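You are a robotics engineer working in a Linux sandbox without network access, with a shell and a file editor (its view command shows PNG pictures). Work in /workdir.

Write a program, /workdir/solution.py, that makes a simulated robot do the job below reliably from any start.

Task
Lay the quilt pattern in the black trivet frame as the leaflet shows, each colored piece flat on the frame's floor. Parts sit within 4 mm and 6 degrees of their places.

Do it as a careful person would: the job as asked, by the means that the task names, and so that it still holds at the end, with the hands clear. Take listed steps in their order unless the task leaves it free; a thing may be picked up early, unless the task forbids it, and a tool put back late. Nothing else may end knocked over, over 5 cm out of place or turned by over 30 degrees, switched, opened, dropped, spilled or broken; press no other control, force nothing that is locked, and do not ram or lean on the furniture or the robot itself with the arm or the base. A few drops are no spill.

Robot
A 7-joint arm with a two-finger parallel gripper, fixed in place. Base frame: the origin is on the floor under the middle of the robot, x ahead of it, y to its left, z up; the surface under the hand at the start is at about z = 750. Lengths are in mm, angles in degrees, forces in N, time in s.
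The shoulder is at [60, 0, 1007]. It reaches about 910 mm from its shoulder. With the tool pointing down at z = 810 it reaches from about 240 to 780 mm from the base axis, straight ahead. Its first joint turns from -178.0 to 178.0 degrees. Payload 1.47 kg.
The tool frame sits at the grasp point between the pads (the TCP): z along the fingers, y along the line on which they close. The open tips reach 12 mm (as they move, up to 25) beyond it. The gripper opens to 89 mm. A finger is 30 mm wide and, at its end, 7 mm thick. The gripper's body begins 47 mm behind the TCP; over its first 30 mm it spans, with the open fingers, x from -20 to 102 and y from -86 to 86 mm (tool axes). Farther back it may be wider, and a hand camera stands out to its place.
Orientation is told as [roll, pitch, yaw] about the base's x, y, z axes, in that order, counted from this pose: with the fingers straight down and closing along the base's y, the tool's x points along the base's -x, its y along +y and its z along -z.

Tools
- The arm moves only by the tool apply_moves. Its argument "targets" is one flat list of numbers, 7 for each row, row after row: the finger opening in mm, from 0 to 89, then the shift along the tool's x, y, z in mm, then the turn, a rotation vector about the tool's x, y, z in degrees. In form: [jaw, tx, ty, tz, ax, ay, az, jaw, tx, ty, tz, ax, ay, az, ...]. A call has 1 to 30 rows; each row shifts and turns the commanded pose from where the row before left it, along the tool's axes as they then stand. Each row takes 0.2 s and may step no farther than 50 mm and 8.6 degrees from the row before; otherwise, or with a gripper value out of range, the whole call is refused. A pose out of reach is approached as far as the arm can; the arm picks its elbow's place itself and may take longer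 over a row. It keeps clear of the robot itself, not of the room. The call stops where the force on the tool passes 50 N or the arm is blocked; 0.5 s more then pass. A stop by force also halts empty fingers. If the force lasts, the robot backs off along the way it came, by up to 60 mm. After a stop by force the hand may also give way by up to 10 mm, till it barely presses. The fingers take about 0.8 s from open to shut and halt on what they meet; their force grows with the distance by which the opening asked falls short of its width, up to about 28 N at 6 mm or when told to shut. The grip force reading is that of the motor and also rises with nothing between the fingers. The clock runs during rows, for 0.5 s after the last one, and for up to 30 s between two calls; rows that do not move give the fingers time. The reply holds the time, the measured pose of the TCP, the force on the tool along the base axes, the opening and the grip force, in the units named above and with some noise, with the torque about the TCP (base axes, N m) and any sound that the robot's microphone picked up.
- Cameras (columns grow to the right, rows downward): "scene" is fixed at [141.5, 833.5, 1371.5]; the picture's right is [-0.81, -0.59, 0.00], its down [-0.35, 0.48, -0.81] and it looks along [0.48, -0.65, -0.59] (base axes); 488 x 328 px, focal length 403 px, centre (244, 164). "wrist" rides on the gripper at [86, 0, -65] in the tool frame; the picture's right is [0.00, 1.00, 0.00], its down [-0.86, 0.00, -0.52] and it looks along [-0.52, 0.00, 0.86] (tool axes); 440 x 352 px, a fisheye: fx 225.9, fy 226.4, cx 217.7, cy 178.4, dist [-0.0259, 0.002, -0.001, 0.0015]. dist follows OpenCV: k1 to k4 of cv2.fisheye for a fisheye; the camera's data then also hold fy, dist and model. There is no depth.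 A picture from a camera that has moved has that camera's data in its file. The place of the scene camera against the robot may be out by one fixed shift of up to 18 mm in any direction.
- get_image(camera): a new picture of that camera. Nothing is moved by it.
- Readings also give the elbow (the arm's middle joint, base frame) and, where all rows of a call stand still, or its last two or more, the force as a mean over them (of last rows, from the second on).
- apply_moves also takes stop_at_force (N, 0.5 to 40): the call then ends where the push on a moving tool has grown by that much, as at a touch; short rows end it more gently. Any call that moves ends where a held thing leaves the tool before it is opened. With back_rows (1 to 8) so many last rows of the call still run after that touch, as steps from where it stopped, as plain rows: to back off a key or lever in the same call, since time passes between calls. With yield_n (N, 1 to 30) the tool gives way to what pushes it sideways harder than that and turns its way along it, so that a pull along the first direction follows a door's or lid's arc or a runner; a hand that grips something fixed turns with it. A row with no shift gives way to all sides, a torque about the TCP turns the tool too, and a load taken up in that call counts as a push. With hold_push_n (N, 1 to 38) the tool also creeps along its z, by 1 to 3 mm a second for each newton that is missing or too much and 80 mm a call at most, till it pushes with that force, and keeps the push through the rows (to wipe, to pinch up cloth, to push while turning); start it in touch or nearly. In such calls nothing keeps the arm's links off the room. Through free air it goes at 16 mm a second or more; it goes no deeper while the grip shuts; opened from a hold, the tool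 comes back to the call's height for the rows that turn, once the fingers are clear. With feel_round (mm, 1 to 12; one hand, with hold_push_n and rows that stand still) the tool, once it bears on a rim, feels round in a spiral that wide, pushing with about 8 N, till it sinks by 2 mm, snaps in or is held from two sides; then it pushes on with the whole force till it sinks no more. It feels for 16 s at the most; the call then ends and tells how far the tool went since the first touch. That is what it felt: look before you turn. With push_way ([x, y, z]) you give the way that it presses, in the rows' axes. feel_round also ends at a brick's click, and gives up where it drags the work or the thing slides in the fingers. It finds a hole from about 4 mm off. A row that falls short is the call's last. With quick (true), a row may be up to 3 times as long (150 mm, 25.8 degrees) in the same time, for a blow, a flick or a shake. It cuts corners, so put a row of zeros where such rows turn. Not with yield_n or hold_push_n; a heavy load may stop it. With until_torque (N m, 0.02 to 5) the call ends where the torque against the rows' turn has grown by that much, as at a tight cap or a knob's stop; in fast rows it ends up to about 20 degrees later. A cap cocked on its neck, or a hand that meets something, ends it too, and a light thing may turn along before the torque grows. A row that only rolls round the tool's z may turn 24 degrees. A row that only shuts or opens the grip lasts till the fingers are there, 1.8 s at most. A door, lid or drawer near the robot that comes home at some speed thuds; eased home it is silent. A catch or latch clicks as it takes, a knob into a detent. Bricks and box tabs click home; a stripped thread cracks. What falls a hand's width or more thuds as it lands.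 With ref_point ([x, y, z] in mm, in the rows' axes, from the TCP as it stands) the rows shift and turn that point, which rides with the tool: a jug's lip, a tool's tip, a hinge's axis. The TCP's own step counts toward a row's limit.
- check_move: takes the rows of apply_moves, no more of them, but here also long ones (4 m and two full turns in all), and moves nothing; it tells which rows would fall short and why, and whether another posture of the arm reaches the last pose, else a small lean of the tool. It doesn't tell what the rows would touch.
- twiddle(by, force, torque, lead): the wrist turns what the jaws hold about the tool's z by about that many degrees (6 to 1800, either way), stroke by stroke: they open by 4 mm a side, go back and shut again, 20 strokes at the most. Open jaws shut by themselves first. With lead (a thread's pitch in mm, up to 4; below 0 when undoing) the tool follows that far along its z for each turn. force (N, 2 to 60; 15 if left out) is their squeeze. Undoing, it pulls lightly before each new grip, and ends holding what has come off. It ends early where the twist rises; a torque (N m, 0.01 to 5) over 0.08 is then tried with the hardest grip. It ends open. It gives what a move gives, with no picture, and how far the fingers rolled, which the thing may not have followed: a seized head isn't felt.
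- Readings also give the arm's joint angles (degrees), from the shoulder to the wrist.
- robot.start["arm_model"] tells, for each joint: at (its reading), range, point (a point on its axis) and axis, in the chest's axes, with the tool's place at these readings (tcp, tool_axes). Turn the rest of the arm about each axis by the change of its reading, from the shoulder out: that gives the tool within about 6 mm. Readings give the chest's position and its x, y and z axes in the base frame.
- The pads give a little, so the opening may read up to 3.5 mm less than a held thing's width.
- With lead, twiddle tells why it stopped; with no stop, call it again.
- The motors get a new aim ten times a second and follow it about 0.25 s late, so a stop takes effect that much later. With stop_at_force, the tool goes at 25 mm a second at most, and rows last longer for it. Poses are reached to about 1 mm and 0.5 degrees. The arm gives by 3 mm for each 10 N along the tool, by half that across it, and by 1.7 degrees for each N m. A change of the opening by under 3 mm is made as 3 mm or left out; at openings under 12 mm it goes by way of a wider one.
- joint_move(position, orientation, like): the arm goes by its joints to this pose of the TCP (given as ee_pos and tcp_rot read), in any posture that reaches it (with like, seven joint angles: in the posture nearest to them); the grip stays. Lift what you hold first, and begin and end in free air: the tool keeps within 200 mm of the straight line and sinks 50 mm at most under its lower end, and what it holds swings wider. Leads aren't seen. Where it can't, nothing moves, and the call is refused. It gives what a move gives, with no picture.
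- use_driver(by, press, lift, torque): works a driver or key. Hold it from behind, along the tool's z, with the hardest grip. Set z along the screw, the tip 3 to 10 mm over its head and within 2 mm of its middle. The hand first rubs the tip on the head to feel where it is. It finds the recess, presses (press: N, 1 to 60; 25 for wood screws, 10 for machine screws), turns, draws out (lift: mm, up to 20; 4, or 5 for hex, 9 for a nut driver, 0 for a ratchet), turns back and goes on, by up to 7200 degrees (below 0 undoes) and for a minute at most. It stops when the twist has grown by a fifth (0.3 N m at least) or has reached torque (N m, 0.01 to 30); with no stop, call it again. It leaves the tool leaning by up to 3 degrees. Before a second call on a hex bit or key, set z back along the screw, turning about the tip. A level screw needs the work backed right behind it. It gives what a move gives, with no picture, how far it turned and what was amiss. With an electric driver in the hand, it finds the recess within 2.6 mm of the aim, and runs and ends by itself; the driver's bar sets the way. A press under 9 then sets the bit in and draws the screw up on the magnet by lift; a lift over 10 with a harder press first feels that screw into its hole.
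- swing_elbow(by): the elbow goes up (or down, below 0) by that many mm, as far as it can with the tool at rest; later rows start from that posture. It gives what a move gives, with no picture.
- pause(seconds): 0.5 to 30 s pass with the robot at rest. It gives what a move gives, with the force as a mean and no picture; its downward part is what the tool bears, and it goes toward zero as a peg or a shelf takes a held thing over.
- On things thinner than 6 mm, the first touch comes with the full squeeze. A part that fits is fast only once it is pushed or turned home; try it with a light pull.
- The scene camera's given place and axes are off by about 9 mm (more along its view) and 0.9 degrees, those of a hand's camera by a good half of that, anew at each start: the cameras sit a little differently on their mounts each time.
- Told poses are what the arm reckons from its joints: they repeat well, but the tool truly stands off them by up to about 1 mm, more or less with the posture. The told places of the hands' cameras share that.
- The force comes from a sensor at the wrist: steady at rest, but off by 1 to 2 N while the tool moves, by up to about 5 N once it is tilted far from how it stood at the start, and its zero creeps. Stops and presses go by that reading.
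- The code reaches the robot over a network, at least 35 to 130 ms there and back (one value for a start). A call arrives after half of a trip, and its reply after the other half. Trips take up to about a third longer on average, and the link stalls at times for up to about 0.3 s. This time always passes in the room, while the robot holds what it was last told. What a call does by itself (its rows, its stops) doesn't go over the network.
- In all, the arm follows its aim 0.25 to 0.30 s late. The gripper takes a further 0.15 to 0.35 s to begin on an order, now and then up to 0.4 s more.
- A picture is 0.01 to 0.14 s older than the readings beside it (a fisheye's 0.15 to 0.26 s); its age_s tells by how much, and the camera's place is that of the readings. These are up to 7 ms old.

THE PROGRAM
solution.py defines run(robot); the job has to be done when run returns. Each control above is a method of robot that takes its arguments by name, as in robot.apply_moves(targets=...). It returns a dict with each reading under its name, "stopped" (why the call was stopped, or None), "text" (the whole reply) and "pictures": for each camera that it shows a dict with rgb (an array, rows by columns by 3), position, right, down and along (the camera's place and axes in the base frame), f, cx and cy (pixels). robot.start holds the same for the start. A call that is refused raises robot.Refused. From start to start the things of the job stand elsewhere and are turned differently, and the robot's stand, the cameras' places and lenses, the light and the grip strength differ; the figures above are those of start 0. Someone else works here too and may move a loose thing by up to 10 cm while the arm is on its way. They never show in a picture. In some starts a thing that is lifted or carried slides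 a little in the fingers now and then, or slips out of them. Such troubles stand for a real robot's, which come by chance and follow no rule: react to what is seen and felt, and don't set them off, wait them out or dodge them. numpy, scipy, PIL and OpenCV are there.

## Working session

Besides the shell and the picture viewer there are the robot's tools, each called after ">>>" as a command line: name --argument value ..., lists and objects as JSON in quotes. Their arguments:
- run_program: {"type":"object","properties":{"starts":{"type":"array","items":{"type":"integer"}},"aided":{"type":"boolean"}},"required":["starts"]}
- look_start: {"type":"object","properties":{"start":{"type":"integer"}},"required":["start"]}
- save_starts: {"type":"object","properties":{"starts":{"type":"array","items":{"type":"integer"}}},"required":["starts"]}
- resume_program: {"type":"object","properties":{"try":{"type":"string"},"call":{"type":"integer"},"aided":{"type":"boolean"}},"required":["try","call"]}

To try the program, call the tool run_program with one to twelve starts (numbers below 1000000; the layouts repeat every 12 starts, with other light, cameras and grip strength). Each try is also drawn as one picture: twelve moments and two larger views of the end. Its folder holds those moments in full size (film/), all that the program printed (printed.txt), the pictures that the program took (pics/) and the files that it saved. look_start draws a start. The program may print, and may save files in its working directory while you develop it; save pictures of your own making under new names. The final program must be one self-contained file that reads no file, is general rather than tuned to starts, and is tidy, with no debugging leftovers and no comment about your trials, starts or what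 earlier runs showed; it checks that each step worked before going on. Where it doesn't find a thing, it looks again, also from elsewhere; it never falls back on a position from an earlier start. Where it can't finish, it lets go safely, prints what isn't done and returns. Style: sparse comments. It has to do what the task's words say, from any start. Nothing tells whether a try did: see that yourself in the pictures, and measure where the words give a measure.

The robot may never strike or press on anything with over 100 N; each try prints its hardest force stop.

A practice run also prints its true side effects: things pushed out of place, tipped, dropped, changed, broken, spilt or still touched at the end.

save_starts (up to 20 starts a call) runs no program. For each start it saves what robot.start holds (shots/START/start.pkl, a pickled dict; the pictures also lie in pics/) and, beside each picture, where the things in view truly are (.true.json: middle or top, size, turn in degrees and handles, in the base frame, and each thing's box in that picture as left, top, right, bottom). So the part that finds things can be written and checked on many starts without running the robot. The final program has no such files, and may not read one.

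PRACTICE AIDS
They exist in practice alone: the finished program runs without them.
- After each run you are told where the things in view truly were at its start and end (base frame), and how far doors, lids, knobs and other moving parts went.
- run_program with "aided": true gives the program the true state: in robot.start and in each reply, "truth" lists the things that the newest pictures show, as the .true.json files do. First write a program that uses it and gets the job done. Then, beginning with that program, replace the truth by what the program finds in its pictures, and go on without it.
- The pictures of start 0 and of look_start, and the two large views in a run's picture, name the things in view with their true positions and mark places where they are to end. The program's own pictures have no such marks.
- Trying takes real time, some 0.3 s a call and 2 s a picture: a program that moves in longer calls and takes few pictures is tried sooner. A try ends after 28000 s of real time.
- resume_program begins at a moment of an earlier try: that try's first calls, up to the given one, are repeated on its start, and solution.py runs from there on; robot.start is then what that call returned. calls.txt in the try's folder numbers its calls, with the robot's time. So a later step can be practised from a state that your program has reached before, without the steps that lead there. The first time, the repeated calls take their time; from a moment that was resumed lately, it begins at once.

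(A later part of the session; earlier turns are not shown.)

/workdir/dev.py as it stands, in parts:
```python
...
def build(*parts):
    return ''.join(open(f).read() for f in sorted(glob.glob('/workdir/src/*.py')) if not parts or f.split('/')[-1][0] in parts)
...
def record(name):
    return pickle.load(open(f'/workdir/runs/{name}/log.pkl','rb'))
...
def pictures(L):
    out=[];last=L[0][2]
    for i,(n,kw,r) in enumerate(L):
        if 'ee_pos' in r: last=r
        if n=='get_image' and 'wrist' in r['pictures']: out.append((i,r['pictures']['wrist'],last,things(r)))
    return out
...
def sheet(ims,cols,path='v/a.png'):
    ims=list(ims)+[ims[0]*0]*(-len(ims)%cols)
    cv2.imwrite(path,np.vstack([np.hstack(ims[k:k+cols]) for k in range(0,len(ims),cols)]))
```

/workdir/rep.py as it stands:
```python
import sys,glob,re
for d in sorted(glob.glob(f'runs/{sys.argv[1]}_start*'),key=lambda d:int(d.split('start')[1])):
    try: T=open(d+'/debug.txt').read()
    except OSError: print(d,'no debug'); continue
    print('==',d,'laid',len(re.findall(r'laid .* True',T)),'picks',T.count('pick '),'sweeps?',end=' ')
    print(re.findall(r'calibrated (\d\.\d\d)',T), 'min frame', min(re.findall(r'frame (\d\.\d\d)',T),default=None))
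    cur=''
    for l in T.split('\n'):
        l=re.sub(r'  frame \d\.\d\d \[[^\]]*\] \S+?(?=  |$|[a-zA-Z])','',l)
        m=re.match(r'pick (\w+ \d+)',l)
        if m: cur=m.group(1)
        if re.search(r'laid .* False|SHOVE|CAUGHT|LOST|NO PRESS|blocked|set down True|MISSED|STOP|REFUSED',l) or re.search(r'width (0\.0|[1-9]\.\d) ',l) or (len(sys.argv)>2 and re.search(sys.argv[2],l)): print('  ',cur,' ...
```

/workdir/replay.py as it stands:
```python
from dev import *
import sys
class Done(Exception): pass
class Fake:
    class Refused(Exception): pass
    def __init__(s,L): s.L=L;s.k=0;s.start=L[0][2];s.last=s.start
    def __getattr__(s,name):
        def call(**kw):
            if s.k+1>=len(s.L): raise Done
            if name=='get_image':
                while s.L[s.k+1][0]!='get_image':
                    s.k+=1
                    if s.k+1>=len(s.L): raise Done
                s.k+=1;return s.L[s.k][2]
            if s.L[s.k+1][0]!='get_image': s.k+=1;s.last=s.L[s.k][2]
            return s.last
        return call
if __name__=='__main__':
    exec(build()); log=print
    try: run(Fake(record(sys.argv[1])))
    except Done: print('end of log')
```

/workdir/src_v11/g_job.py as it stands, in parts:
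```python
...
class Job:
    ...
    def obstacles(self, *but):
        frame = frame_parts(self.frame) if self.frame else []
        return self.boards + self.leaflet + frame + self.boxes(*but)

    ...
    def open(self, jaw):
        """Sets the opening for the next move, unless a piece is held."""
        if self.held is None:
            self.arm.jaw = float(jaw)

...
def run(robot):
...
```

>>> run_program --starts '[124,125,126,127,128,129,130,131,132,133,134,135]'

```text
start 124: the program ran to its end; ended at 1370 s after 1110 calls; force stops 0; side effects: none; picture: runs/051_start124/film.png
truly, at the start (base frame, mm): trivet frame middle [622.0, 114.0, 756.0], turned -83.0 degrees; square inlay block middle [517.0, -296.0, 764.0], turned -12.0 degrees; short inlay log middle [489.0, 271.0, 764.0], turned -82.0 degrees; long inlay log middle [465.0, -125.0, 762.0], turned 66.0 degrees; short inlay log middle [655.0, 528.0, 761.0], turned -57.0 degrees; long inlay log middle [693.0, 469.0, 763.0], turned 24.0 degrees; short inlay log middle [663.0, -280.0, 764.0], turned -41.0 degrees; long inlay log middle [648.0, 238.0, 758.0], turned -178.0 degrees; short inlay log middle [642.0, 338.0, 764.0], turned -77.0 degrees; long inlay log middle [711.0, -184.0, 764.0], turned -44.0 degrees; short inlay log middle [523.0, 538.0, 756.0], turned 33.0 degrees; long inlay log middle [565.0, 429.0, 764.0], turned -82.0 degrees; short inlay log middle [676.0, 346.0, 764.0], turned -82.0 degrees; long inlay log middle [650.0, -59.0, 764.0], turned 132.0 degrees; short inlay log middle [529.0, 333.0, 764.0], turned -82.0 degrees; long inlay log middle [583.0, -213.0, 764.0], turned -82.0 degrees
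truly, at the end (base frame, mm): trivet frame middle [622.0, 114.0, 756.0], turned -83.0 degrees; square inlay block middle [623.0, 113.0, 762.0], turned 7.0 degrees; short inlay log middle [625.0, 93.0, 762.0], turned -173.0 degrees; long inlay log middle [603.0, 103.0, 762.0], turned 97.0 degrees; short inlay log middle [612.0, 132.0, 762.0], turned -173.0 degrees; long inlay log middle [643.0, 115.0, 762.0], turned 97.0 degrees; short inlay log middle [626.0, 77.0, 762.0], turned 7.0 degrees; long inlay log middle [587.0, 102.0, 762.0], turned -83.0 degrees; short inlay log middle [610.0, 149.0, 762.0], turned -173.0 degrees; long inlay log middle [658.0, 118.0, 762.0], turned 97.0 degrees; short inlay log middle [628.0, 62.0, 762.0], turned 7.0 degrees; long inlay log middle [571.0, 100.0, 762.0], turned -83.0 degrees; short inlay log middle [608.0, 165.0, 762.0], turned -173.0 degrees; long inlay log middle [674.0, 119.0, 762.0], turned -83.0 degrees; short inlay log middle [629.0, 46.0, 762.0], turned -173.0 degrees; long inlay log middle [555.0, 98.0, 762.0], turned 97.0 degrees
The quilt is laid.

start 125: the program ran to its end; ended at 1305 s after 1071 calls; force stops 0; side effects: none; picture: runs/051_start125/film.png
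truly, at the start (base frame, mm): trivet frame middle [487.0, 68.0, 756.0], turned 71.0 degrees; square inlay block middle [584.0, -325.0, 764.0], turned 2.0 degrees; short inlay log middle [503.0, 237.0, 764.0], turned -90.0 degrees; long inlay log middle [730.0, -137.0, 764.0], turned -10.0 degrees; short inlay log middle [470.0, 473.0, 758.0], turned -168.0 degrees; long inlay log middle [699.0, 399.0, 764.0], turned -90.0 degrees; short inlay log middle [660.0, -308.0, 764.0], turned -165.0 degrees; long inlay log middle [612.0, 269.0, 764.0], turned 104.0 degrees; short inlay log middle [699.0, 212.0, 764.0], turned 1.0 degrees; long inlay log middle [690.0, -204.0, 764.0], turned -90.0 degrees; short inlay log middle [650.0, 383.0, 764.0], turned -90.0 degrees; long inlay log middle [648.0, 477.0, 759.0], turned -15.0 degrees; short inlay log middle [721.0, 312.0, 764.0], turned 50.0 degrees; long inlay log middle [658.0, -80.0, 764.0], turned -174.0 degrees; short inlay log middle [552.0, 293.0, 764.0], turned -90.0 degrees; long inlay log middle [594.0, -224.0, 764.0], turned -100.0 degrees
truly, at the end (base frame, mm): trivet frame middle [487.0, 68.0, 756.0], turned 71.0 degrees; square inlay block middle [487.0, 67.0, 762.0], turned -19.0 degrees; short inlay log middle [481.0, 48.0, 762.0], turned 161.0 degrees; long inlay log middle [464.0, 67.0, 762.0], turned 71.0 degrees; short inlay log middle [486.0, 89.0, 762.0], turned 161.0 degrees; long inlay log middle [506.0, 61.0, 762.0], turned -109.0 degrees; short inlay log middle [475.0, 34.0, 762.0], turned 161.0 degrees; long inlay log middle [449.0, 74.0, 762.0], turned 71.0 degrees; short inlay log middle [492.0, 105.0, 762.0], turned -19.0 degrees; long inlay log middle [521.0, 56.0, 762.0], turned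 71.0 degrees; short inlay log middle [470.0, 19.0, 762.0], turned 161.0 degrees; long inlay log middle [435.0, 78.0, 762.0], turned 71.0 degrees; short inlay log middle [496.0, 120.0, 762.0], turned -19.0 degrees; long inlay log middle [536.0, 51.0, 762.0], turned -109.0 degrees; short inlay log middle [465.0, 4.0, 762.0], turned 161.0 degrees; long inlay log middle [419.0, 83.0, 762.0], turned -109.0 degrees
The quilt is laid.

start 126: the program ran to its end; ended at 1681 s after 1266 calls; force stops 0; side effects: none; picture: runs/051_start126/film.png
truly, at the start (base frame, mm): trivet frame middle [512.0, 107.0, 756.0], turned -16.0 degrees; square inlay block middle [696.0, -264.0, 764.0], turned -13.0 degrees; short inlay log middle [467.0, 256.0, 759.0], turned -94.0 degrees; long inlay log middle [455.0, -168.0, 758.0], turned 82.0 degrees; short inlay log middle [472.0, 537.0, 756.0], turned 139.0 degrees; long inlay log middle [732.0, 438.0, 763.0], turned 6.0 degrees; short inlay log middle [643.0, -225.0, 764.0], turned 37.0 degrees; long inlay log middle [601.0, 311.0, 764.0], turned -90.0 degrees; short inlay log middle [650.0, 319.0, 764.0], turned -90.0 degrees; long inlay log middle [714.0, -146.0, 764.0], turned -96.0 degrees; short inlay log middle [696.0, 497.0, 764.0], turned -153.0 degrees; long inlay log middle [572.0, 461.0, 764.0], turned 76.0 degrees; short inlay log middle [723.0, 361.0, 764.0], turned -127.0 degrees; long inlay log middle [686.0, -34.0, 764.0], turned -49.0 degrees; short inlay log middle [553.0, 308.0, 764.0], turned -89.0 degrees; long inlay log middle [529.0, -284.0, 764.0], turned -6.0 degrees
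truly, at the end (base frame, mm): trivet frame middle [425.0, 138.0, 756.0], turned -16.0 degrees; square inlay block middle [426.0, 137.0, 762.0], turned -16.0 degrees; short inlay log middle [420.0, 118.0, 762.0], turned -16.0 degrees; long inlay log middle [403.0, 136.0, 762.0], turned -106.0 degrees; short inlay log middle [424.0, 160.0, 762.0], turned -16.0 degrees; long inlay log middle [445.0, 132.0, 762.0], turned 74.0 degrees; short inlay log middle [414.0, 103.0, 762.0], turned -16.0 degrees; long inlay log middle [388.0, 141.0, 762.0], turned -106.0 degrees; short inlay log middle [428.0, 175.0, 762.0], turned 164.0 degrees; long inlay log middle [460.0, 128.0, 762.0], turned 74.0 degrees; short inlay log middle [411.0, 87.0, 762.0], turned -16.0 degrees; long inlay log middle [373.0, 145.0, 762.0], turned 74.0 degrees; short inlay log middle [432.0, 191.0, 762.0], turned 164.0 degrees; long inlay log middle [476.0, 124.0, 762.0], turned 74.0 degrees; short inlay log middle [406.0, 72.0, 762.0], turned 164.0 degrees; long inlay log middle [357.0, 149.0, 762.0], turned 74.0 degrees
The quilt is laid.

start 127: the program ran to its end; ended at 1333 s after 1081 calls; force stops 0; side effects: none; picture: runs/051_start127/film.png
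truly, at the start (base frame, mm): trivet frame middle [607.0, 124.0, 756.0], turned -179.0 degrees; square inlay block middle [688.0, -301.0, 761.0], turned -119.0 degrees; short inlay log middle [547.0, 267.0, 764.0], turned -171.0 degrees; long inlay log middle [538.0, -103.0, 764.0], turned -168.0 degrees; short inlay log middle [574.0, 431.0, 764.0], turned 170.0 degrees; long inlay log middle [756.0, 470.0, 756.0], turned 103.0 degrees; short inlay log middle [623.0, -271.0, 764.0], turned 126.0 degrees; long inlay log middle [630.0, 358.0, 764.0], turned -170.0 degrees; short inlay log middle [677.0, 232.0, 758.0], turned 180.0 degrees; long inlay log middle [689.0, -179.0, 764.0], turned 66.0 degrees; short inlay log middle [650.0, 433.0, 764.0], turned -90.0 degrees; long inlay log middle [731.0, 543.0, 756.0], turned -15.0 degrees; short inlay log middle [699.0, 335.0, 764.0], turned -90.0 degrees; long inlay log middle [484.0, -63.0, 764.0], turned 91.0 degrees; short inlay log middle [520.0, 349.0, 764.0], turned 167.0 degrees; long inlay log middle [512.0, -180.0, 764.0], turned 172.0 degrees
truly, at the end (base frame, mm): trivet frame middle [607.0, 124.0, 756.0], turned -179.0 degrees; square inlay block middle [607.0, 124.0, 762.0], turned -89.0 degrees; short inlay log middle [608.0, 103.0, 762.0], turned -179.0 degrees; long inlay log middle [586.0, 117.0, 762.0], turned -89.0 degrees; short inlay log middle [599.0, 145.0, 762.0], turned -179.0 degrees; long inlay log middle [628.0, 125.0, 762.0], turned 91.0 degrees; short inlay log middle [607.0, 87.0, 762.0], turned -179.0 degrees; long inlay log middle [570.0, 116.0, 762.0], turned -89.0 degrees; short inlay log middle [599.0, 161.0, 762.0], turned -179.0 degrees; long inlay log middle [643.0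, 124.0, 762.0], turned 91.0 degrees; short inlay log middle [607.0, 72.0, 762.0], turned -179.0 degrees; long inlay log middle [554.0, 116.0, 762.0], turned 91.0 degrees; short inlay log middle [598.0, 176.0, 762.0], turned -179.0 degrees; long inlay log middle [659.0, 124.0, 762.0], turned -89.0 degrees; short inlay log middle [608.0, 56.0, 762.0], turned -179.0 degrees; long inlay log middle [539.0, 115.0, 762.0], turned -89.0 degrees
The quilt is laid.

start 128: the program ran to its end; ended at 1251 s after 1020 calls; force stops 0; side effects: none; picture: runs/051_start128/film.png
truly, at the start (base frame, mm): trivet frame middle [634.0, 70.0, 756.0], turned 158.0 degrees; square inlay block middle [651.0, -355.0, 756.0], turned 4.0 degrees; short inlay log middle [515.0, 270.0, 764.0], turned -13.0 degrees; long inlay log middle [631.0, -121.0, 764.0], turned -152.0 degrees; short inlay log middle [638.0, 488.0, 756.0], turned 2.0 degrees; long inlay log middle [744.0, 393.0, 761.0], turned -146.0 degrees; short inlay log middle [499.0, -348.0, 756.0], turned 173.0 degrees; long inlay log middle [605.0, 239.0, 764.0], turned -109.0 degrees; short inlay log middle [650.0, 269.0, 764.0], turned -90.0 degrees; long inlay log middle [696.0, -194.0, 764.0], turned -90.0 degrees; short inlay log middle [637.0, 409.0, 764.0], turned 89.0 degrees; long inlay log middle [601.0, 383.0, 764.0], turned -90.0 degrees; short inlay log middle [699.0, 285.0, 764.0], turned -90.0 degrees; long inlay log middle [729.0, -311.0, 764.0], turned -83.0 degrees; short inlay log middle [552.0, 293.0, 764.0], turned -90.0 degrees; long inlay log middle [584.0, -232.0, 764.0], turned -90.0 degrees
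truly, at the end (base frame, mm): trivet frame middle [634.0, 70.0, 756.0], turned 158.0 degrees; square inlay block middle [634.0, 70.0, 762.0], turned 69.0 degrees; short inlay log middle [625.0, 51.0, 762.0], turned -22.0 degrees; long inlay log middle [612.0, 72.0, 762.0], turned -112.0 degrees; short inlay log middle [635.0, 92.0, 762.0], turned -22.0 degrees; long inlay log middle [653.0, 61.0, 762.0], turned -112.0 degrees; short inlay log middle [620.0, 36.0, 762.0], turned 158.0 degrees; long inlay log middle [598.0, 77.0, 762.0], turned -112.0 degrees; short inlay log middle [641.0, 107.0, 762.0], turned 158.0 degrees; long inlay log middle [668.0, 56.0, 762.0], turned 68.0 degrees; short inlay log middle [614.0, 22.0, 762.0], turned -22.0 degrees; long inlay log middle [583.0, 83.0, 762.0], turned -112.0 degrees; short inlay log middle [647.0, 121.0, 762.0], turned 158.0 degrees; long inlay log middle [683.0, 50.0, 762.0], turned 68.0 degrees; short inlay log middle [608.0, 7.0, 762.0], turned 158.0 degrees; long inlay log middle [568.0, 89.0, 762.0], turned 68.0 degrees
The quilt is laid.

start 129: the program ran to its end; ended at 1417 s after 1051 calls; force stops 0; side effects: none; picture: runs/051_start129/film.png
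truly, at the start (base frame, mm): trivet frame middle [622.0, 83.0, 756.0], turned -170.0 degrees; square inlay block middle [708.0, -238.0, 764.0], turned -164.0 degrees; short inlay log middle [517.0, 235.0, 763.0], turned -53.0 degrees; long inlay log middle [655.0, -142.0, 764.0], turned -19.0 degrees; short inlay log middle [545.0, 332.0, 764.0], turned -25.0 degrees; long inlay log middle [617.0, 483.0, 761.0], turned 109.0 degrees; short inlay log middle [539.0, -178.0, 764.0], turned -103.0 degrees; long inlay log middle [648.0, 266.0, 764.0], turned -94.0 degrees; short inlay log middle [693.0, 283.0, 764.0], turned 91.0 degrees; long inlay log middle [699.0, -286.0, 764.0], turned 12.0 degrees; short inlay log middle [524.0, 380.0, 764.0], turned 6.0 degrees; long inlay log middle [655.0, 387.0, 764.0], turned -94.0 degrees; short inlay log middle [747.0, 283.0, 764.0], turned -94.0 degrees; long inlay log middle [761.0, -114.0, 764.0], turned 97.0 degrees; short inlay log middle [601.0, 300.0, 764.0], turned -94.0 degrees; long inlay log middle [567.0, -349.0, 762.0], turned -166.0 degrees
truly, at the end (base frame, mm): trivet frame middle [622.0, 83.0, 756.0], turned -170.0 degrees; square inlay block middle [622.0, 84.0, 762.0], turned -80.0 degrees; short inlay log middle [625.0, 62.0, 762.0], turned 10.0 degrees; long inlay log middle [603.0, 70.0, 762.0], turned -80.0 degrees; short inlay log middle [610.0, 102.0, 762.0], turned 10.0 degrees; long inlay log middle [642.0, 86.0, 762.0], turned -80.0 degrees; short inlay log middle [628.0, 47.0, 762.0], turned 10.0 degrees; long inlay log middle [588.0, 70.0, 762.0], turned 100.0 degrees; short inlay log middle [609.0, 118.0, 762.0], turned 10.0 degrees; long inlay log middle [658.0, 89.0, 762.0],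 turned -80.0 degrees; short inlay log middle [631.0, 31.0, 762.0], turned 10.0 degrees; long inlay log middle [572.0, 67.0, 762.0], turned 100.0 degrees; short inlay log middle [606.0, 134.0, 762.0], turned -170.0 degrees; long inlay log middle [674.0, 92.0, 762.0], turned 100.0 degrees; short inlay log middle [634.0, 16.0, 762.0], turned -170.0 degrees; long inlay log middle [557.0, 63.0, 762.0], turned 100.0 degrees
The quilt is laid.

start 130: the program ran to its end; ended at 1464 s after 1142 calls; force stops 0; side effects: none; picture: runs/051_start130/film.png
truly, at the start (base frame, mm): trivet frame middle [578.0, 91.0, 756.0], turned -108.0 degrees; square inlay block middle [503.0, -290.0, 764.0], turned -85.0 degrees; short inlay log middle [486.0, 280.0, 764.0], turned 6.0 degrees; long inlay log middle [723.0, -101.0, 764.0], turned 20.0 degrees; short inlay log middle [744.0, 385.0, 761.0], turned -20.0 degrees; long inlay log middle [505.0, 536.0, 756.0], turned -165.0 degrees; short inlay log middle [662.0, -205.0, 764.0], turned 4.0 degrees; long inlay log middle [594.0, 343.0, 764.0], turned 112.0 degrees; short inlay log middle [655.0, 256.0, 764.0], turned 117.0 degrees; long inlay log middle [713.0, -287.0, 764.0], turned -56.0 degrees; short inlay log middle [723.0, 535.0, 761.0], turned -110.0 degrees; long inlay log middle [602.0, 451.0, 764.0], turned 102.0 degrees; short inlay log middle [699.0, 335.0, 764.0], turned -90.0 degrees; long inlay log middle [486.0, -93.0, 764.0], turned -88.0 degrees; short inlay log middle [552.0, 343.0, 764.0], turned -90.0 degrees; long inlay log middle [587.0, -290.0, 764.0], turned -142.0 degrees
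truly, at the end (base frame, mm): trivet frame middle [577.0, 91.0, 756.0], turned -108.0 degrees; square inlay block middle [577.0, 91.0, 762.0], turned -108.0 degrees; short inlay log middle [571.0, 71.0, 762.0], turned -18.0 degrees; long inlay log middle [555.0, 91.0, 762.0], turned -108.0 degrees; short inlay log middle [577.0, 114.0, 762.0], turned -18.0 degrees; long inlay log middle [597.0, 84.0, 762.0], turned -108.0 degrees; short inlay log middle [566.0, 56.0, 762.0], turned -18.0 degrees; long inlay log middle [540.0, 96.0, 762.0], turned 72.0 degrees; short inlay log middle [581.0, 129.0, 762.0], turned 162.0 degrees; long inlay log middle [612.0, 79.0, 762.0], turned 72.0 degrees; short inlay log middle [560.0, 42.0, 762.0], turned 162.0 degrees; long inlay log middle [525.0, 100.0, 762.0], turned 72.0 degrees; short inlay log middle [586.0, 143.0, 762.0], turned 162.0 degrees; long inlay log middle [627.0, 75.0, 762.0], turned 72.0 degrees; short inlay log middle [556.0, 27.0, 762.0], turned 162.0 degrees; long inlay log middle [510.0, 105.0, 762.0], turned -108.0 degrees
The quilt is laid.

start 131: the program ran to its end; ended at 1278 s after 993 calls; force stops 0; side effects: none; picture: runs/051_start131/film.png
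truly, at the start (base frame, mm): trivet frame middle [508.0, 98.0, 756.0], turned 75.0 degrees; square inlay block middle [496.0, -166.0, 764.0], turned -78.0 degrees; short inlay log middle [625.0, 248.0, 762.0], turned -72.0 degrees; long inlay log middle [583.0, -97.0, 764.0], turned 160.0 degrees; short inlay log middle [526.0, 541.0, 756.0], turned 75.0 degrees; long inlay log middle [627.0, 524.0, 761.0], turned -49.0 degrees; short inlay log middle [590.0, -240.0, 764.0], turned -41.0 degrees; long inlay log middle [601.0, 311.0, 764.0], turned -90.0 degrees; short inlay log middle [650.0, 319.0, 764.0], turned -90.0 degrees; long inlay log middle [713.0, -229.0, 764.0], turned 115.0 degrees; short inlay log middle [737.0, 485.0, 763.0], turned -159.0 degrees; long inlay log middle [601.0, 433.0, 764.0], turned -90.0 degrees; short inlay log middle [701.0, 282.0, 764.0], turned 65.0 degrees; long inlay log middle [644.0, -123.0, 764.0], turned -89.0 degrees; short inlay log middle [552.0, 343.0, 764.0], turned -90.0 degrees; long inlay log middle [557.0, -290.0, 764.0], turned -1.0 degrees
truly, at the end (base frame, mm): trivet frame middle [508.0, 98.0, 756.0], turned 75.0 degrees; square inlay block middle [509.0, 98.0, 762.0], turned -105.0 degrees; short inlay log middle [504.0, 77.0, 762.0], turned -15.0 degrees; long inlay log middle [486.0, 96.0, 762.0], turned -105.0 degrees; short inlay log middle [506.0, 120.0, 762.0], turned -15.0 degrees; long inlay log middle [528.0, 92.0, 762.0], turned -105.0 degrees; short inlay log middle [498.0, 63.0, 762.0], turned -15.0 degrees; long inlay log middle [471.0, 100.0, 762.0], turned -105.0 degrees; short inlay log middle [510.0, 135.0, 762.0], turned 165.0 degrees; long inlay log middle [544.0, 88.0, 762.0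], turned -105.0 degrees; short inlay log middle [494.0, 47.0, 762.0], turned 165.0 degrees; long inlay log middle [456.0, 104.0, 762.0], turned -105.0 degrees; short inlay log middle [514.0, 150.0, 762.0], turned -15.0 degrees; long inlay log middle [559.0, 84.0, 762.0], turned 75.0 degrees; short inlay log middle [491.0, 32.0, 762.0], turned 165.0 degrees; long inlay log middle [440.0, 108.0, 762.0], turned 75.0 degrees
The quilt is laid.

start 132: the program ran to its end; ended at 1393 s after 1072 calls; force stops 0; side effects: none; picture: runs/051_start132/film.png
truly, at the start (base frame, mm): trivet frame middle [571.0, 110.0, 756.0], turned -90.0 degrees; square inlay block middle [683.0, -289.0, 763.0], turned 66.0 degrees; short inlay log middle [526.0, 257.0, 764.0], turned 84.0 degrees; long inlay log middle [573.0, -75.0, 764.0], turned -90.0 degrees; short inlay log middle [525.0, 467.0, 764.0], turned 143.0 degrees; long inlay log middle [670.0, 438.0, 764.0], turned -5.0 degrees; short inlay log middle [483.0, -250.0, 764.0], turned 103.0 degrees; long inlay log middle [601.0, 311.0, 764.0], turned -90.0 degrees; short inlay log middle [652.0, 245.0, 763.0], turned 82.0 degrees; long inlay log middle [704.0, -207.0, 764.0], turned 81.0 degrees; short inlay log middle [746.0, 379.0, 756.0], turned -103.0 degrees; long inlay log middle [684.0, 504.0, 764.0], turned -137.0 degrees; short inlay log middle [699.0, 335.0, 764.0], turned -90.0 degrees; long inlay log middle [632.0, -49.0, 764.0], turned 74.0 degrees; short inlay log middle [552.0, 343.0, 764.0], turned -90.0 degrees; long inlay log middle [565.0, -257.0, 764.0], turned -79.0 degrees
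truly, at the end (base frame, mm): trivet frame middle [571.0, 110.0, 756.0], turned -90.0 degrees; square inlay block middle [572.0, 111.0, 762.0], turned 1.0 degrees; short inlay log middle [571.0, 89.0, 762.0], turned 0.0 degrees; long inlay log middle [550.0, 102.0, 762.0], turned 90.0 degrees; short inlay log middle [562.0, 131.0, 762.0], turned 180.0 degrees; long inlay log middle [592.0, 109.0, 762.0], turned -90.0 degrees; short inlay log middle [571.0, 73.0, 762.0], turned 180.0 degrees; long inlay log middle [534.0, 103.0, 762.0], turned -90.0 degrees; short inlay log middle [564.0, 147.0, 762.0], turned 0.0 degrees; long inlay log middle [607.0, 109.0, 762.0], turned -90.0 degrees; short inlay log middle [571.0, 57.0, 762.0], turned 180.0 degrees; long inlay log middle [519.0, 103.0, 762.0], turned -90.0 degrees; short inlay log middle [563.0, 162.0, 762.0], turned 180.0 degrees; long inlay log middle [623.0, 109.0, 762.0], turned 90.0 degrees; short inlay log middle [571.0, 42.0, 762.0], turned 180.0 degrees; long inlay log middle [503.0, 102.0, 762.0], turned 90.0 degrees
The quilt is laid.

start 133: the program ran to its end; ended at 1254 s after 1021 calls; force stops 0; side effects: none; picture: runs/051_start133/film.png
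truly, at the start (base frame, mm): trivet frame middle [481.0, 102.0, 756.0], turned -150.0 degrees; square inlay block middle [632.0, -130.0, 764.0], turned -157.0 degrees; short inlay log middle [504.0, 274.0, 764.0], turned -90.0 degrees; long inlay log middle [461.0, -85.0, 758.0], turned 81.0 degrees; short inlay log middle [531.0, 523.0, 756.0], turned 175.0 degrees; long inlay log middle [706.0, 461.0, 764.0], turned 86.0 degrees; short inlay log middle [548.0, -303.0, 761.0], turned -133.0 degrees; long inlay log middle [602.0, 299.0, 764.0], turned -90.0 degrees; short inlay log middle [655.0, 247.0, 764.0], turned -107.0 degrees; long inlay log middle [705.0, -185.0, 764.0], turned -161.0 degrees; short inlay log middle [650.0, 421.0, 764.0], turned -90.0 degrees; long inlay log middle [590.0, 420.0, 764.0], turned -89.0 degrees; short inlay log middle [700.0, 323.0, 764.0], turned -90.0 degrees; long inlay log middle [660.0, -40.0, 764.0], turned -132.0 degrees; short inlay log middle [553.0, 330.0, 764.0], turned -90.0 degrees; long inlay log middle [589.0, -189.0, 764.0], turned -90.0 degrees
truly, at the end (base frame, mm): trivet frame middle [481.0, 102.0, 756.0], turned -150.0 degrees; square inlay block middle [481.0, 102.0, 762.0], turned -61.0 degrees; short inlay log middle [492.0, 84.0, 762.0], turned -150.0 degrees; long inlay log middle [467.0, 85.0, 762.0], turned 120.0 degrees; short inlay log middle [464.0, 117.0, 762.0], turned -150.0 degrees; long inlay log middle [499.0, 112.0, 762.0], turned -60.0 degrees; short inlay log middle [499.0, 70.0, 762.0], turned -150.0 degrees; long inlay log middle [453.0, 78.0, 762.0], turned 120.0 degrees; short inlay log middle [457.0, 131.0, 762.0], turned -150.0 degrees; long inlay log middle [513.0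, 120.0, 762.0], turned 120.0 degrees; short inlay log middle [506.0, 56.0, 762.0], turned -150.0 degrees; long inlay log middle [439.0, 69.0, 762.0], turned 120.0 degrees; short inlay log middle [448.0, 144.0, 762.0], turned -150.0 degrees; long inlay log middle [527.0, 128.0, 762.0], turned 120.0 degrees; short inlay log middle [515.0, 43.0, 762.0], turned -150.0 degrees; long inlay log middle [426.0, 61.0, 762.0], turned -60.0 degrees
The quilt is laid.

start 134: the program ran to its end; ended at 1156 s after 942 calls; force stops 0; side effects: none; picture: runs/051_start134/film.png
truly, at the start (base frame, mm): trivet frame middle [582.0, 50.0, 756.0], turned 75.0 degrees; square inlay block middle [690.0, -321.0, 764.0], turned 45.0 degrees; short inlay log middle [530.0, 187.0, 758.0], turned 159.0 degrees; long inlay log middle [731.0, -145.0, 764.0], turned -132.0 degrees; short inlay log middle [806.0, 332.0, 756.0], turned 113.0 degrees; long inlay log middle [786.0, 424.0, 762.0], turned 162.0 degrees; short inlay log middle [754.0, -313.0, 764.0], turned -73.0 degrees; long inlay log middle [534.0, 239.0, 764.0], turned -174.0 degrees; short inlay log middle [700.0, 269.0, 764.0], turned -90.0 degrees; long inlay log middle [747.0, -227.0, 764.0], turned 44.0 degrees; short inlay log middle [630.0, 427.0, 764.0], turned -49.0 degrees; long inlay log middle [526.0, 467.0, 756.0], turned -177.0 degrees; short inlay log middle [650.0, 231.0, 764.0], turned -73.0 degrees; long inlay log middle [684.0, -173.0, 764.0], turned -92.0 degrees; short inlay log middle [602.0, 293.0, 764.0], turned -90.0 degrees; long inlay log middle [639.0, -269.0, 764.0], turned -101.0 degrees
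truly, at the end (base frame, mm): trivet frame middle [582.0, 50.0, 756.0], turned 75.0 degrees; square inlay block middle [690.0, -321.0, 764.0], turned 45.0 degrees; short inlay log middle [530.0, 187.0, 758.0], turned 159.0 degrees; long inlay log middle [731.0, -145.0, 764.0], turned -132.0 degrees; short inlay log middle [813.0, 341.0, 756.0], turned 114.0 degrees; long inlay log middle [602.0, 44.0, 762.0], turned -105.0 degrees; short inlay log middle [572.0, 15.0, 762.0], turned -15.0 degrees; long inlay log middle [544.0, 53.0, 762.0], turned -105.0 degrees; short inlay log middle [584.0, 88.0, 762.0], turned 165.0 degrees; long inlay log middle [617.0, 40.0, 762.0], turned 75.0 degrees; short inlay log middle [568.0, 0.0, 762.0], turned -15.0 degrees; long inlay log middle [529.0, 56.0, 762.0], turned -105.0 degrees; short inlay log middle [588.0, 103.0, 762.0], turned 165.0 degrees; long inlay log middle [632.0, 37.0, 762.0], turned 75.0 degrees; short inlay log middle [565.0, -16.0, 762.0], turned 165.0 degrees; long inlay log middle [513.0, 60.0, 762.0], turned 75.0 degrees
Not laid: teal 40 mm piece, yellow 40 mm piece, yellow 24 mm piece, red 24 mm piece

start 135: the program ran to its end; ended at 1438 s after 1134 calls; force stops 0; side effects: none; picture: runs/051_start135/film.png
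truly, at the start (base frame, mm): trivet frame middle [552.0, 106.0, 756.0], turned -92.0 degrees; square inlay block middle [572.0, -155.0, 764.0], turned 176.0 degrees; short inlay log middle [478.0, 283.0, 764.0], turned 67.0 degrees; long inlay log middle [579.0, -48.0, 764.0], turned 130.0 degrees; short inlay log middle [728.0, 516.0, 761.0], turned 23.0 degrees; long inlay log middle [512.0, 474.0, 764.0], turned 108.0 degrees; short inlay log middle [514.0, -262.0, 764.0], turned 27.0 degrees; long inlay log middle [601.0, 311.0, 764.0], turned -90.0 degrees; short inlay log middle [650.0, 319.0, 764.0], turned -90.0 degrees; long inlay log middle [690.0, -175.0, 764.0], turned -16.0 degrees; short inlay log middle [599.0, 462.0, 764.0], turned -1.0 degrees; long inlay log middle [554.0, 541.0, 761.0], turned -92.0 degrees; short inlay log middle [699.0, 335.0, 764.0], turned -90.0 degrees; long inlay log middle [637.0, -67.0, 764.0], turned -84.0 degrees; short inlay log middle [562.0, 271.0, 764.0], turned 86.0 degrees; long inlay log middle [682.0, -296.0, 761.0], turned 170.0 degrees
truly, at the end (base frame, mm): trivet frame middle [552.0, 106.0, 756.0], turned -92.0 degrees; square inlay block middle [553.0, 104.0, 762.0], turned -92.0 degrees; short inlay log middle [552.0, 85.0, 762.0], turned -2.0 degrees; long inlay log middle [531.0, 98.0, 762.0], turned -92.0 degrees; short inlay log middle [545.0, 127.0, 762.0], turned -2.0 degrees; long inlay log middle [573.0, 104.0, 762.0], turned 88.0 degrees; short inlay log middle [550.0, 69.0, 762.0], turned -2.0 degrees; long inlay log middle [515.0, 100.0, 762.0], turned -92.0 degrees; short inlay log middle [546.0, 143.0, 762.0], turned 178.0 degrees; long inlay log middle [588.0, 104.0, 762.0], turned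 88.0 degrees; short inlay log middle [550.0, 53.0, 762.0], turned -2.0 degrees; long inlay log middle [499.0, 101.0, 762.0], turned -92.0 degrees; short inlay log middle [547.0, 158.0, 762.0], turned 178.0 degrees; long inlay log middle [604.0, 103.0, 762.0], turned 88.0 degrees; short inlay log middle [550.0, 37.0, 762.0], turned -2.0 degrees; long inlay log middle [483.0, 101.0, 762.0], turned -92.0 degrees
The quilt is laid.
```

```bash
cd /workdir && cp final_v11.py solution.py; python3 rep.py 051 'FEEL.*False|TAKE' | cut -c1-140; awk '/laid teal 56/{f=1} f' runs/051_start134/debug.txt | cut -c1-200
```

```text
== runs/051_start124 laid 17 picks 25 sweeps? ['0.93'] min frame 0.70
   pink 72 | set down True [428.  98. 779.] [-0.3  0.7 -0.5] [-0.4, -0.1, 0.3] [-22.6, 21.3, 16.4, 132.7, 44.2, 58.8, -58.4]
   teal 40 | width 42.2 MISSED 16.5 err [-0.5  0.5 -0.1] [0.0, 0.1, -0.5] held [-9.9  0.  22.4]
   teal 40 | width 42.2 MISSED 16.8 err [-0.2  0.6 -0.9] [0.1, -0.2, -0.7] held [-11.1   0.   23.1]
   teal 40 | SHOVE teal 40 mm piece
   teal 40 | width 42.2 MISSED 16.7 err [-0.3  0.8 -0.1] [-0.4, 0.0, -0.5] held [-10.3  -0.   22.1]
   teal 40 | width 42.2 MISSED 14.8 err [0.  0.3 0.3] [-0.4, -0.2, -0.5] held [-11.8   0.   24. ]
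== runs/051_start125 laid 17 picks 22 sweeps? ['0.82'] min frame 0.73
   green 104 | SHOVE cream 104 mm piece
   teal 40 | set down True [370. 252. 778.] [-0.6 -1.1 -1.2] [0.1, 0.1, 0.1] [10.5, 23.0, 8.0, 128.9, 46.7, 61.1, -59.0]
== runs/051_start126 laid 17 picks 23 sweeps? ['0.10', '0.38', '0.30', '0.28', '0.20', '0.60'] min frame 0.70
   cream 88 | LOST at [375. 288. 830.] 782.4
   yellow 40 | set down True [358. -43. 778.] [1.2 0.3 0.6] [0.6, -0.6, 0.4] [18.8, 11.6, -1.0, 145.8, -47.0, 61.2, 67.7]
   yellow 24 | set down True [349. 357. 782.] [0.6 0.3 1.9] [0.8, -0.4, 0.7] [71.6, 16.9, -20.4, 130.7, 10.7, 33.6, -7.7]
   yellow 24 | lowered [0.2 0.7 5.1] [-0.1 -0.7  1.1] CAUGHT
== runs/051_start127 laid 17 picks 23 sweeps? ['0.92'] min frame 0.67
   cream 88 | set down True [379. 142. 779.] [0.3 0.4 0.4] [0.6, 0.0, 0.5] [40.1, 0.2, -16.0, 153.7, -0.5, 26.0, 0.6]
   blue 72 | set down True [399. 173. 779.] [-0.1  1.3 -0.6] [0.7, -0.9, 0.9] [78.2, 23.7, -29.9, 133.0, -38.6, 55.8, 54.8]
== runs/051_start128 laid 17 picks 20 sweeps? ['0.75'] min frame 0.69
== runs/051_start129 laid 17 picks 21 sweeps? ['0.85'] min frame 0.71
   red 24 | lowered [ 0.6 -0.1  4.1] [-0.8 -0.9 -0.3] CAUGHT
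== runs/051_start130 laid 17 picks 21 sweeps? ['0.82'] min frame 0.00
   purple 136 | LOST at [573.  82. 838.] 176.4
   blue 72 | CAUGHT lowering
== runs/051_start131 laid 17 picks 19 sweeps? ['0.89'] min frame 0.72
== runs/051_start132 laid 17 picks 21 sweeps? ['0.81'] min frame 0.74
    | SHOVE purple 152 mm piece
   red 24 | lowered [0.2 0.6 3.9] [-0.6  0.   0.2] CAUGHT
   red 24 | lowered [ 0.  -0.6  3.6] [-0.8  0.1  0.1] CAUGHT
== runs/051_start133 laid 17 picks 19 sweeps? ['0.81'] min frame 0.67
   yellow 40 | set down True [356. -58. 779.] [ 0.2 -0.1 -0.4] [0.1, -0.3, -0.1] [9.7, 11.9, 5.2, 145.6, -48.0, 62.1, 68.8]
== runs/051_start134 laid 13 picks 20 sweeps? ['0.88'] min frame 0.75
   blue 88 | set down True [ 387. -126.  778.] [-0.4 -0.5 -0.7] [0.0, 0.3, -0.5] [-14.6, 0.6, -6.5, 153.8, 0.3, 25.5, -0.3]
   pink 56 | SHOVE teal 56 mm piece
   teal 56 | SHOVE teal 40 mm piece
   teal 40 | width 42.0 MISSED 16.1 err [ 0.2 -0.4  0.1] [0.2, -0.2, -0.8] held [-10.8  -0.   24.6]
   teal 40 | SHOVE teal 40 mm piece
   teal 40 | SHOVE teal 40 mm piece
   teal 40 | SHOVE teal 40 mm piece
   teal 40 | SHOVE teal 40 mm piece
   teal 40 | SHOVE teal 40 mm piece
   teal 40 | SHOVE teal 40 mm piece
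   teal 40 | SHOVE teal 40 mm piece
   teal 40 | width 42.4 MISSED 16.5 err [ 0.5 -0.2  0.3] [0.9, 0.3, 1.6] held [-10.6  -0.   22.4]
   teal 40 | width 42.0 MISSED 16.9 err [0.3 0.3 0.5] [0.2, -0.2, -0.8] held [-10.   -0.   23.2]
   teal 40 | SHOVE teal 40 mm piece
   teal 40 | SHOVE teal 40 mm piece
   teal 40 | width 42.0 MISSED 16.3 err [ 0.1 -0.5 -0.2] [0.1, -0.5, -0.7] held [-10.4  -0.   24.5]
== runs/051_start135 laid 17 picks 25 sweeps? ['0.88'] min frame 0.74
   purple 152 | set down True [368. 223. 779.] [0.2 0.9 0. ] [-0.1, 0.7, 0.3] [-8.7, 22.4, 23.5, 132.8, 41.8, 57.4, -56.9]
   purple 152 | LOST at [359. 236. 825.] 123.0
   blue 72 | LOST at [650. 319. 825.] 666.0
   teal 56 | SHOVE teal 40 mm piece
   teal 56 | SHOVE teal 40 mm piece
   teal 40 | set down True [368. 223. 779.] [-0.3 -0.3 -0.6] [0.3, 0.7, 0.4] [16.6, 20.8, -2.5, 131.8, 49.8, 63.6, -62.5]
   yellow 40 | LOST at [564.  -3. 830.] 1063.1
   red 24 | LOST at [554. 105. 794.] 1211.0
   red 24 | LOST at [553. 105. 824.] 1212.6
  frame 0.75 [-0.2 -0.4] 0.07  laid teal 56 mm piece True score 1.51 along -0.0 across -0.3 twist -0.2 open -0.2 top 1.1 t 923.8
   see teal 40 mm piece 1.84 (array([807.7, 331.8, 756.4]), 113, 0) [1.84, 1.84]
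SHOVE teal 40 mm piece
  press [0.6 0.  2.2] [-0.3 -0.7  2.7] way [7.3 9.6 0. ] -> [ 0.2 -0.6  2. ] [-0.5 -1.3  2.7]
   see teal 40 mm piece 1.88 (array([813.4, 341.4, 756.4]), 113, 0) [1.88, -0.91]
pick teal 40 mm piece true False False lean [-21. -34.   0.] 148 jaw 57 fill 1.00 0.00
  width 42.0 MISSED 16.1 err [ 0.2 -0.4  0.1] [0.2, -0.2, -0.8] held [-10.8  -0.   24.6]
   see teal 40 mm piece 1.82 (array([813.1, 341.1, 756.4]), 113, 0) [1.82, 1.82]
SHOVE teal 40 mm piece
  press [-0.5  0.   2.1] [-0.4 -0.2  2.5] way [ -4.6 -11.1   0. ] -> [-0.3  1.3  2. ] [0.5 0.8 2.2]
   see teal 40 mm piece 1.85 (array([801.8, 328.6, 756.4]), 113, 0) [1.85, -29.81]
SHOVE teal 40 mm piece
  press [-0.1 -0.3  1.9] [-0.9 -0.4  3.3] way [11.1  4.6  0. ] -> [-0.4  0.6  2. ] [-1.6 -0.3  3.7]
   see teal 40 mm piece 1.92 (array([811.7, 333.5, 756.4]), 113, 0) [1.92, -2.04]
SHOVE teal 40 mm piece
  press [-0.7 -0.   1.9] [-0.8 -0.2  2.7] way [ 4.4 11.2  0. ] -> [-0.4 -1.1  1.9] [ 0.2 -0.9  2.6]
   see teal 40 mm piece 1.90 (array([815.5, 344.4, 756.4]), 113, 0) [1.9, 1.89]
SHOVE teal 40 mm piece
  press [0.6 0.5 2. ] [-0.7 -0.8  2.7] way [ -4.4 -11.1   0. ] -> [0.1 1.4 1.9] [0.2 1.1 2.8]
   see teal 40 mm piece 1.84 (array([809.7, 333.2, 756.4]), 113, 0) [1.84, -2.71]
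SHOVE teal 40 mm piece
  press [ 0.6 -0.3  1.9] [-0.9 -0.6  3.4] way [ 4.4 11.2  0. ] -> [ 0.2 -1.1  1.9] [ 0.  -1.4  3.5]
   see teal 40 mm piece 1.89 (array([813.3, 344.2, 756.4]), 113, 0) [1.89, 1.89]
SHOVE teal 40 mm piece
  press [-0.   0.2  2. ] [-0.6 -0.5  2.8] way [ -1.5 -11.9   0. ] -> [-0.6  1.4  1.8] [0.2 1.  2.5]
   see teal 40 mm piece 1.89 (array([811.8, 332. , 758.8]), 113, 3) [1.89, 1.73]
SHOVE teal 40 mm piece
  press [ 0.1  0.4 -0.6] [-0.4 -0.5  2.6] way [ 4.4 11.2  0. ] -> [ 0.2 -0.6 -0.5] [ 0.6 -1.3  1.8]
   see teal 40 mm piece 1.93 (array([815.3, 343.1, 756.4]), 113, 0) [1.93, 1.93]
pick teal 40 mm piece true False False lean [-11. -38.   0.] 163 jaw 59 fill 1.00 0.00
  width 42.4 MISSED 16.5 err [ 0.5 -0.2  0.3] [0.9, 0.3, 1.6] held [-10.6  -0.   22.4]
   see teal 40 mm piece 1.91 (array([815.1, 343. , 756.4]), 113, 0) [1.91, 1.91]
pick teal 40 mm piece true False False lean [-21. -34.   0.] 148 jaw 57 fill 1.00 0.00
  width 42.0 MISSED 16.9 err [0.3 0.3 0.5] [0.2, -0.2, -0.8] held [-10.   -0.   23.2]
   see teal 40 mm piece 1.82 (array([815.3, 343.2, 756.4]), 113, 0) [1.82, 1.77]
SHOVE teal 40 mm piece
  press [-0.3 -0.2  1.9] [-1.2 -0.7  3.1] way [ -4.4 -11.2   0. ] -> [0.2 1.2 1.8] [0.4 1.1 2.4]
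   see teal 40 mm piece 1.87 (array([810.3, 332. , 756.4]), 114, 0) [1.87, -2.22]
SHOVE teal 40 mm piece
  press [0.3 0.7 1.9] [-1.5 -0.6  3.8] way [ 4.4 11.2  0. ] -> [ 0.7 -0.5  1.9] [-0.1 -1.2  2.9]
   see teal 40 mm piece 1.93 (array([814.3, 342.5, 756.4]), 114, 0) [1.93, 1.92]
pick teal 40 mm piece true False False lean [-21. -34.   0.] 149 jaw 57 fill 1.00 0.00
  width 42.0 MISSED 16.3 err [ 0.1 -0.5 -0.2] [0.1, -0.5, -0.7] held [-10.4  -0.   24.5]
```

```bash
cd /workdir && cat > t37.py <<'E'
from replay import *
import copyreg
exec(build()); 
def log(*a,end='\n'): pass
run_name,out=sys.argv[1:3]
S=[]
old=Job.fetch
def fetch(self,piece,misses):
    pack=lambda b:(b.c,b.R,b.half)
    S.append((str(piece),piece.roomy,misses,pack(piece.box),[pack(o) for o in self.obstacles(piece)]))
    pickle.dump(S,open(out,'wb'))
    return old(self,piece,misses)
Job.fetch=fetch
try: run(Fake(record(run_name)))
except Done: pass
E
(OMP_NUM_THREADS=1 timeout 570 python3 t37.py 051_start134 v/f134.pkl &  OMP_NUM_THREADS=1 timeout 570 python3 t37.py 051_start124 v/f124.pkl; wait); ls -la v/f1*.pkl; ls runs/051_start134/film; python3 - <<'E'
from dev import *
L=record('051_start134'); P=pictures(L)
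sheet([cv2.resize(p[1]['rgb'][...,::-1],None,fx=1.3,fy=1.3) for p in P[-6:-2]],2)
E
```

```text
Not laid: teal 40 mm piece, yellow 40 mm piece, yellow 24 mm piece, red 24 mm piece
The quilt is laid.
-rw-r--r-- 1 agent agent 72504 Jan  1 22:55 v/f124.pkl
-rw-r--r-- 1 agent agent 71681 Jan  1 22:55 v/f134.pkl
00_0s.png
01_37s.png
02_101s.png
03_142s.png
04_197s.png
05_273s.png
06_422s.png
07_582s.png
08_719s.png
09_840s.png
10_1037s.png
11_1156s.png
```

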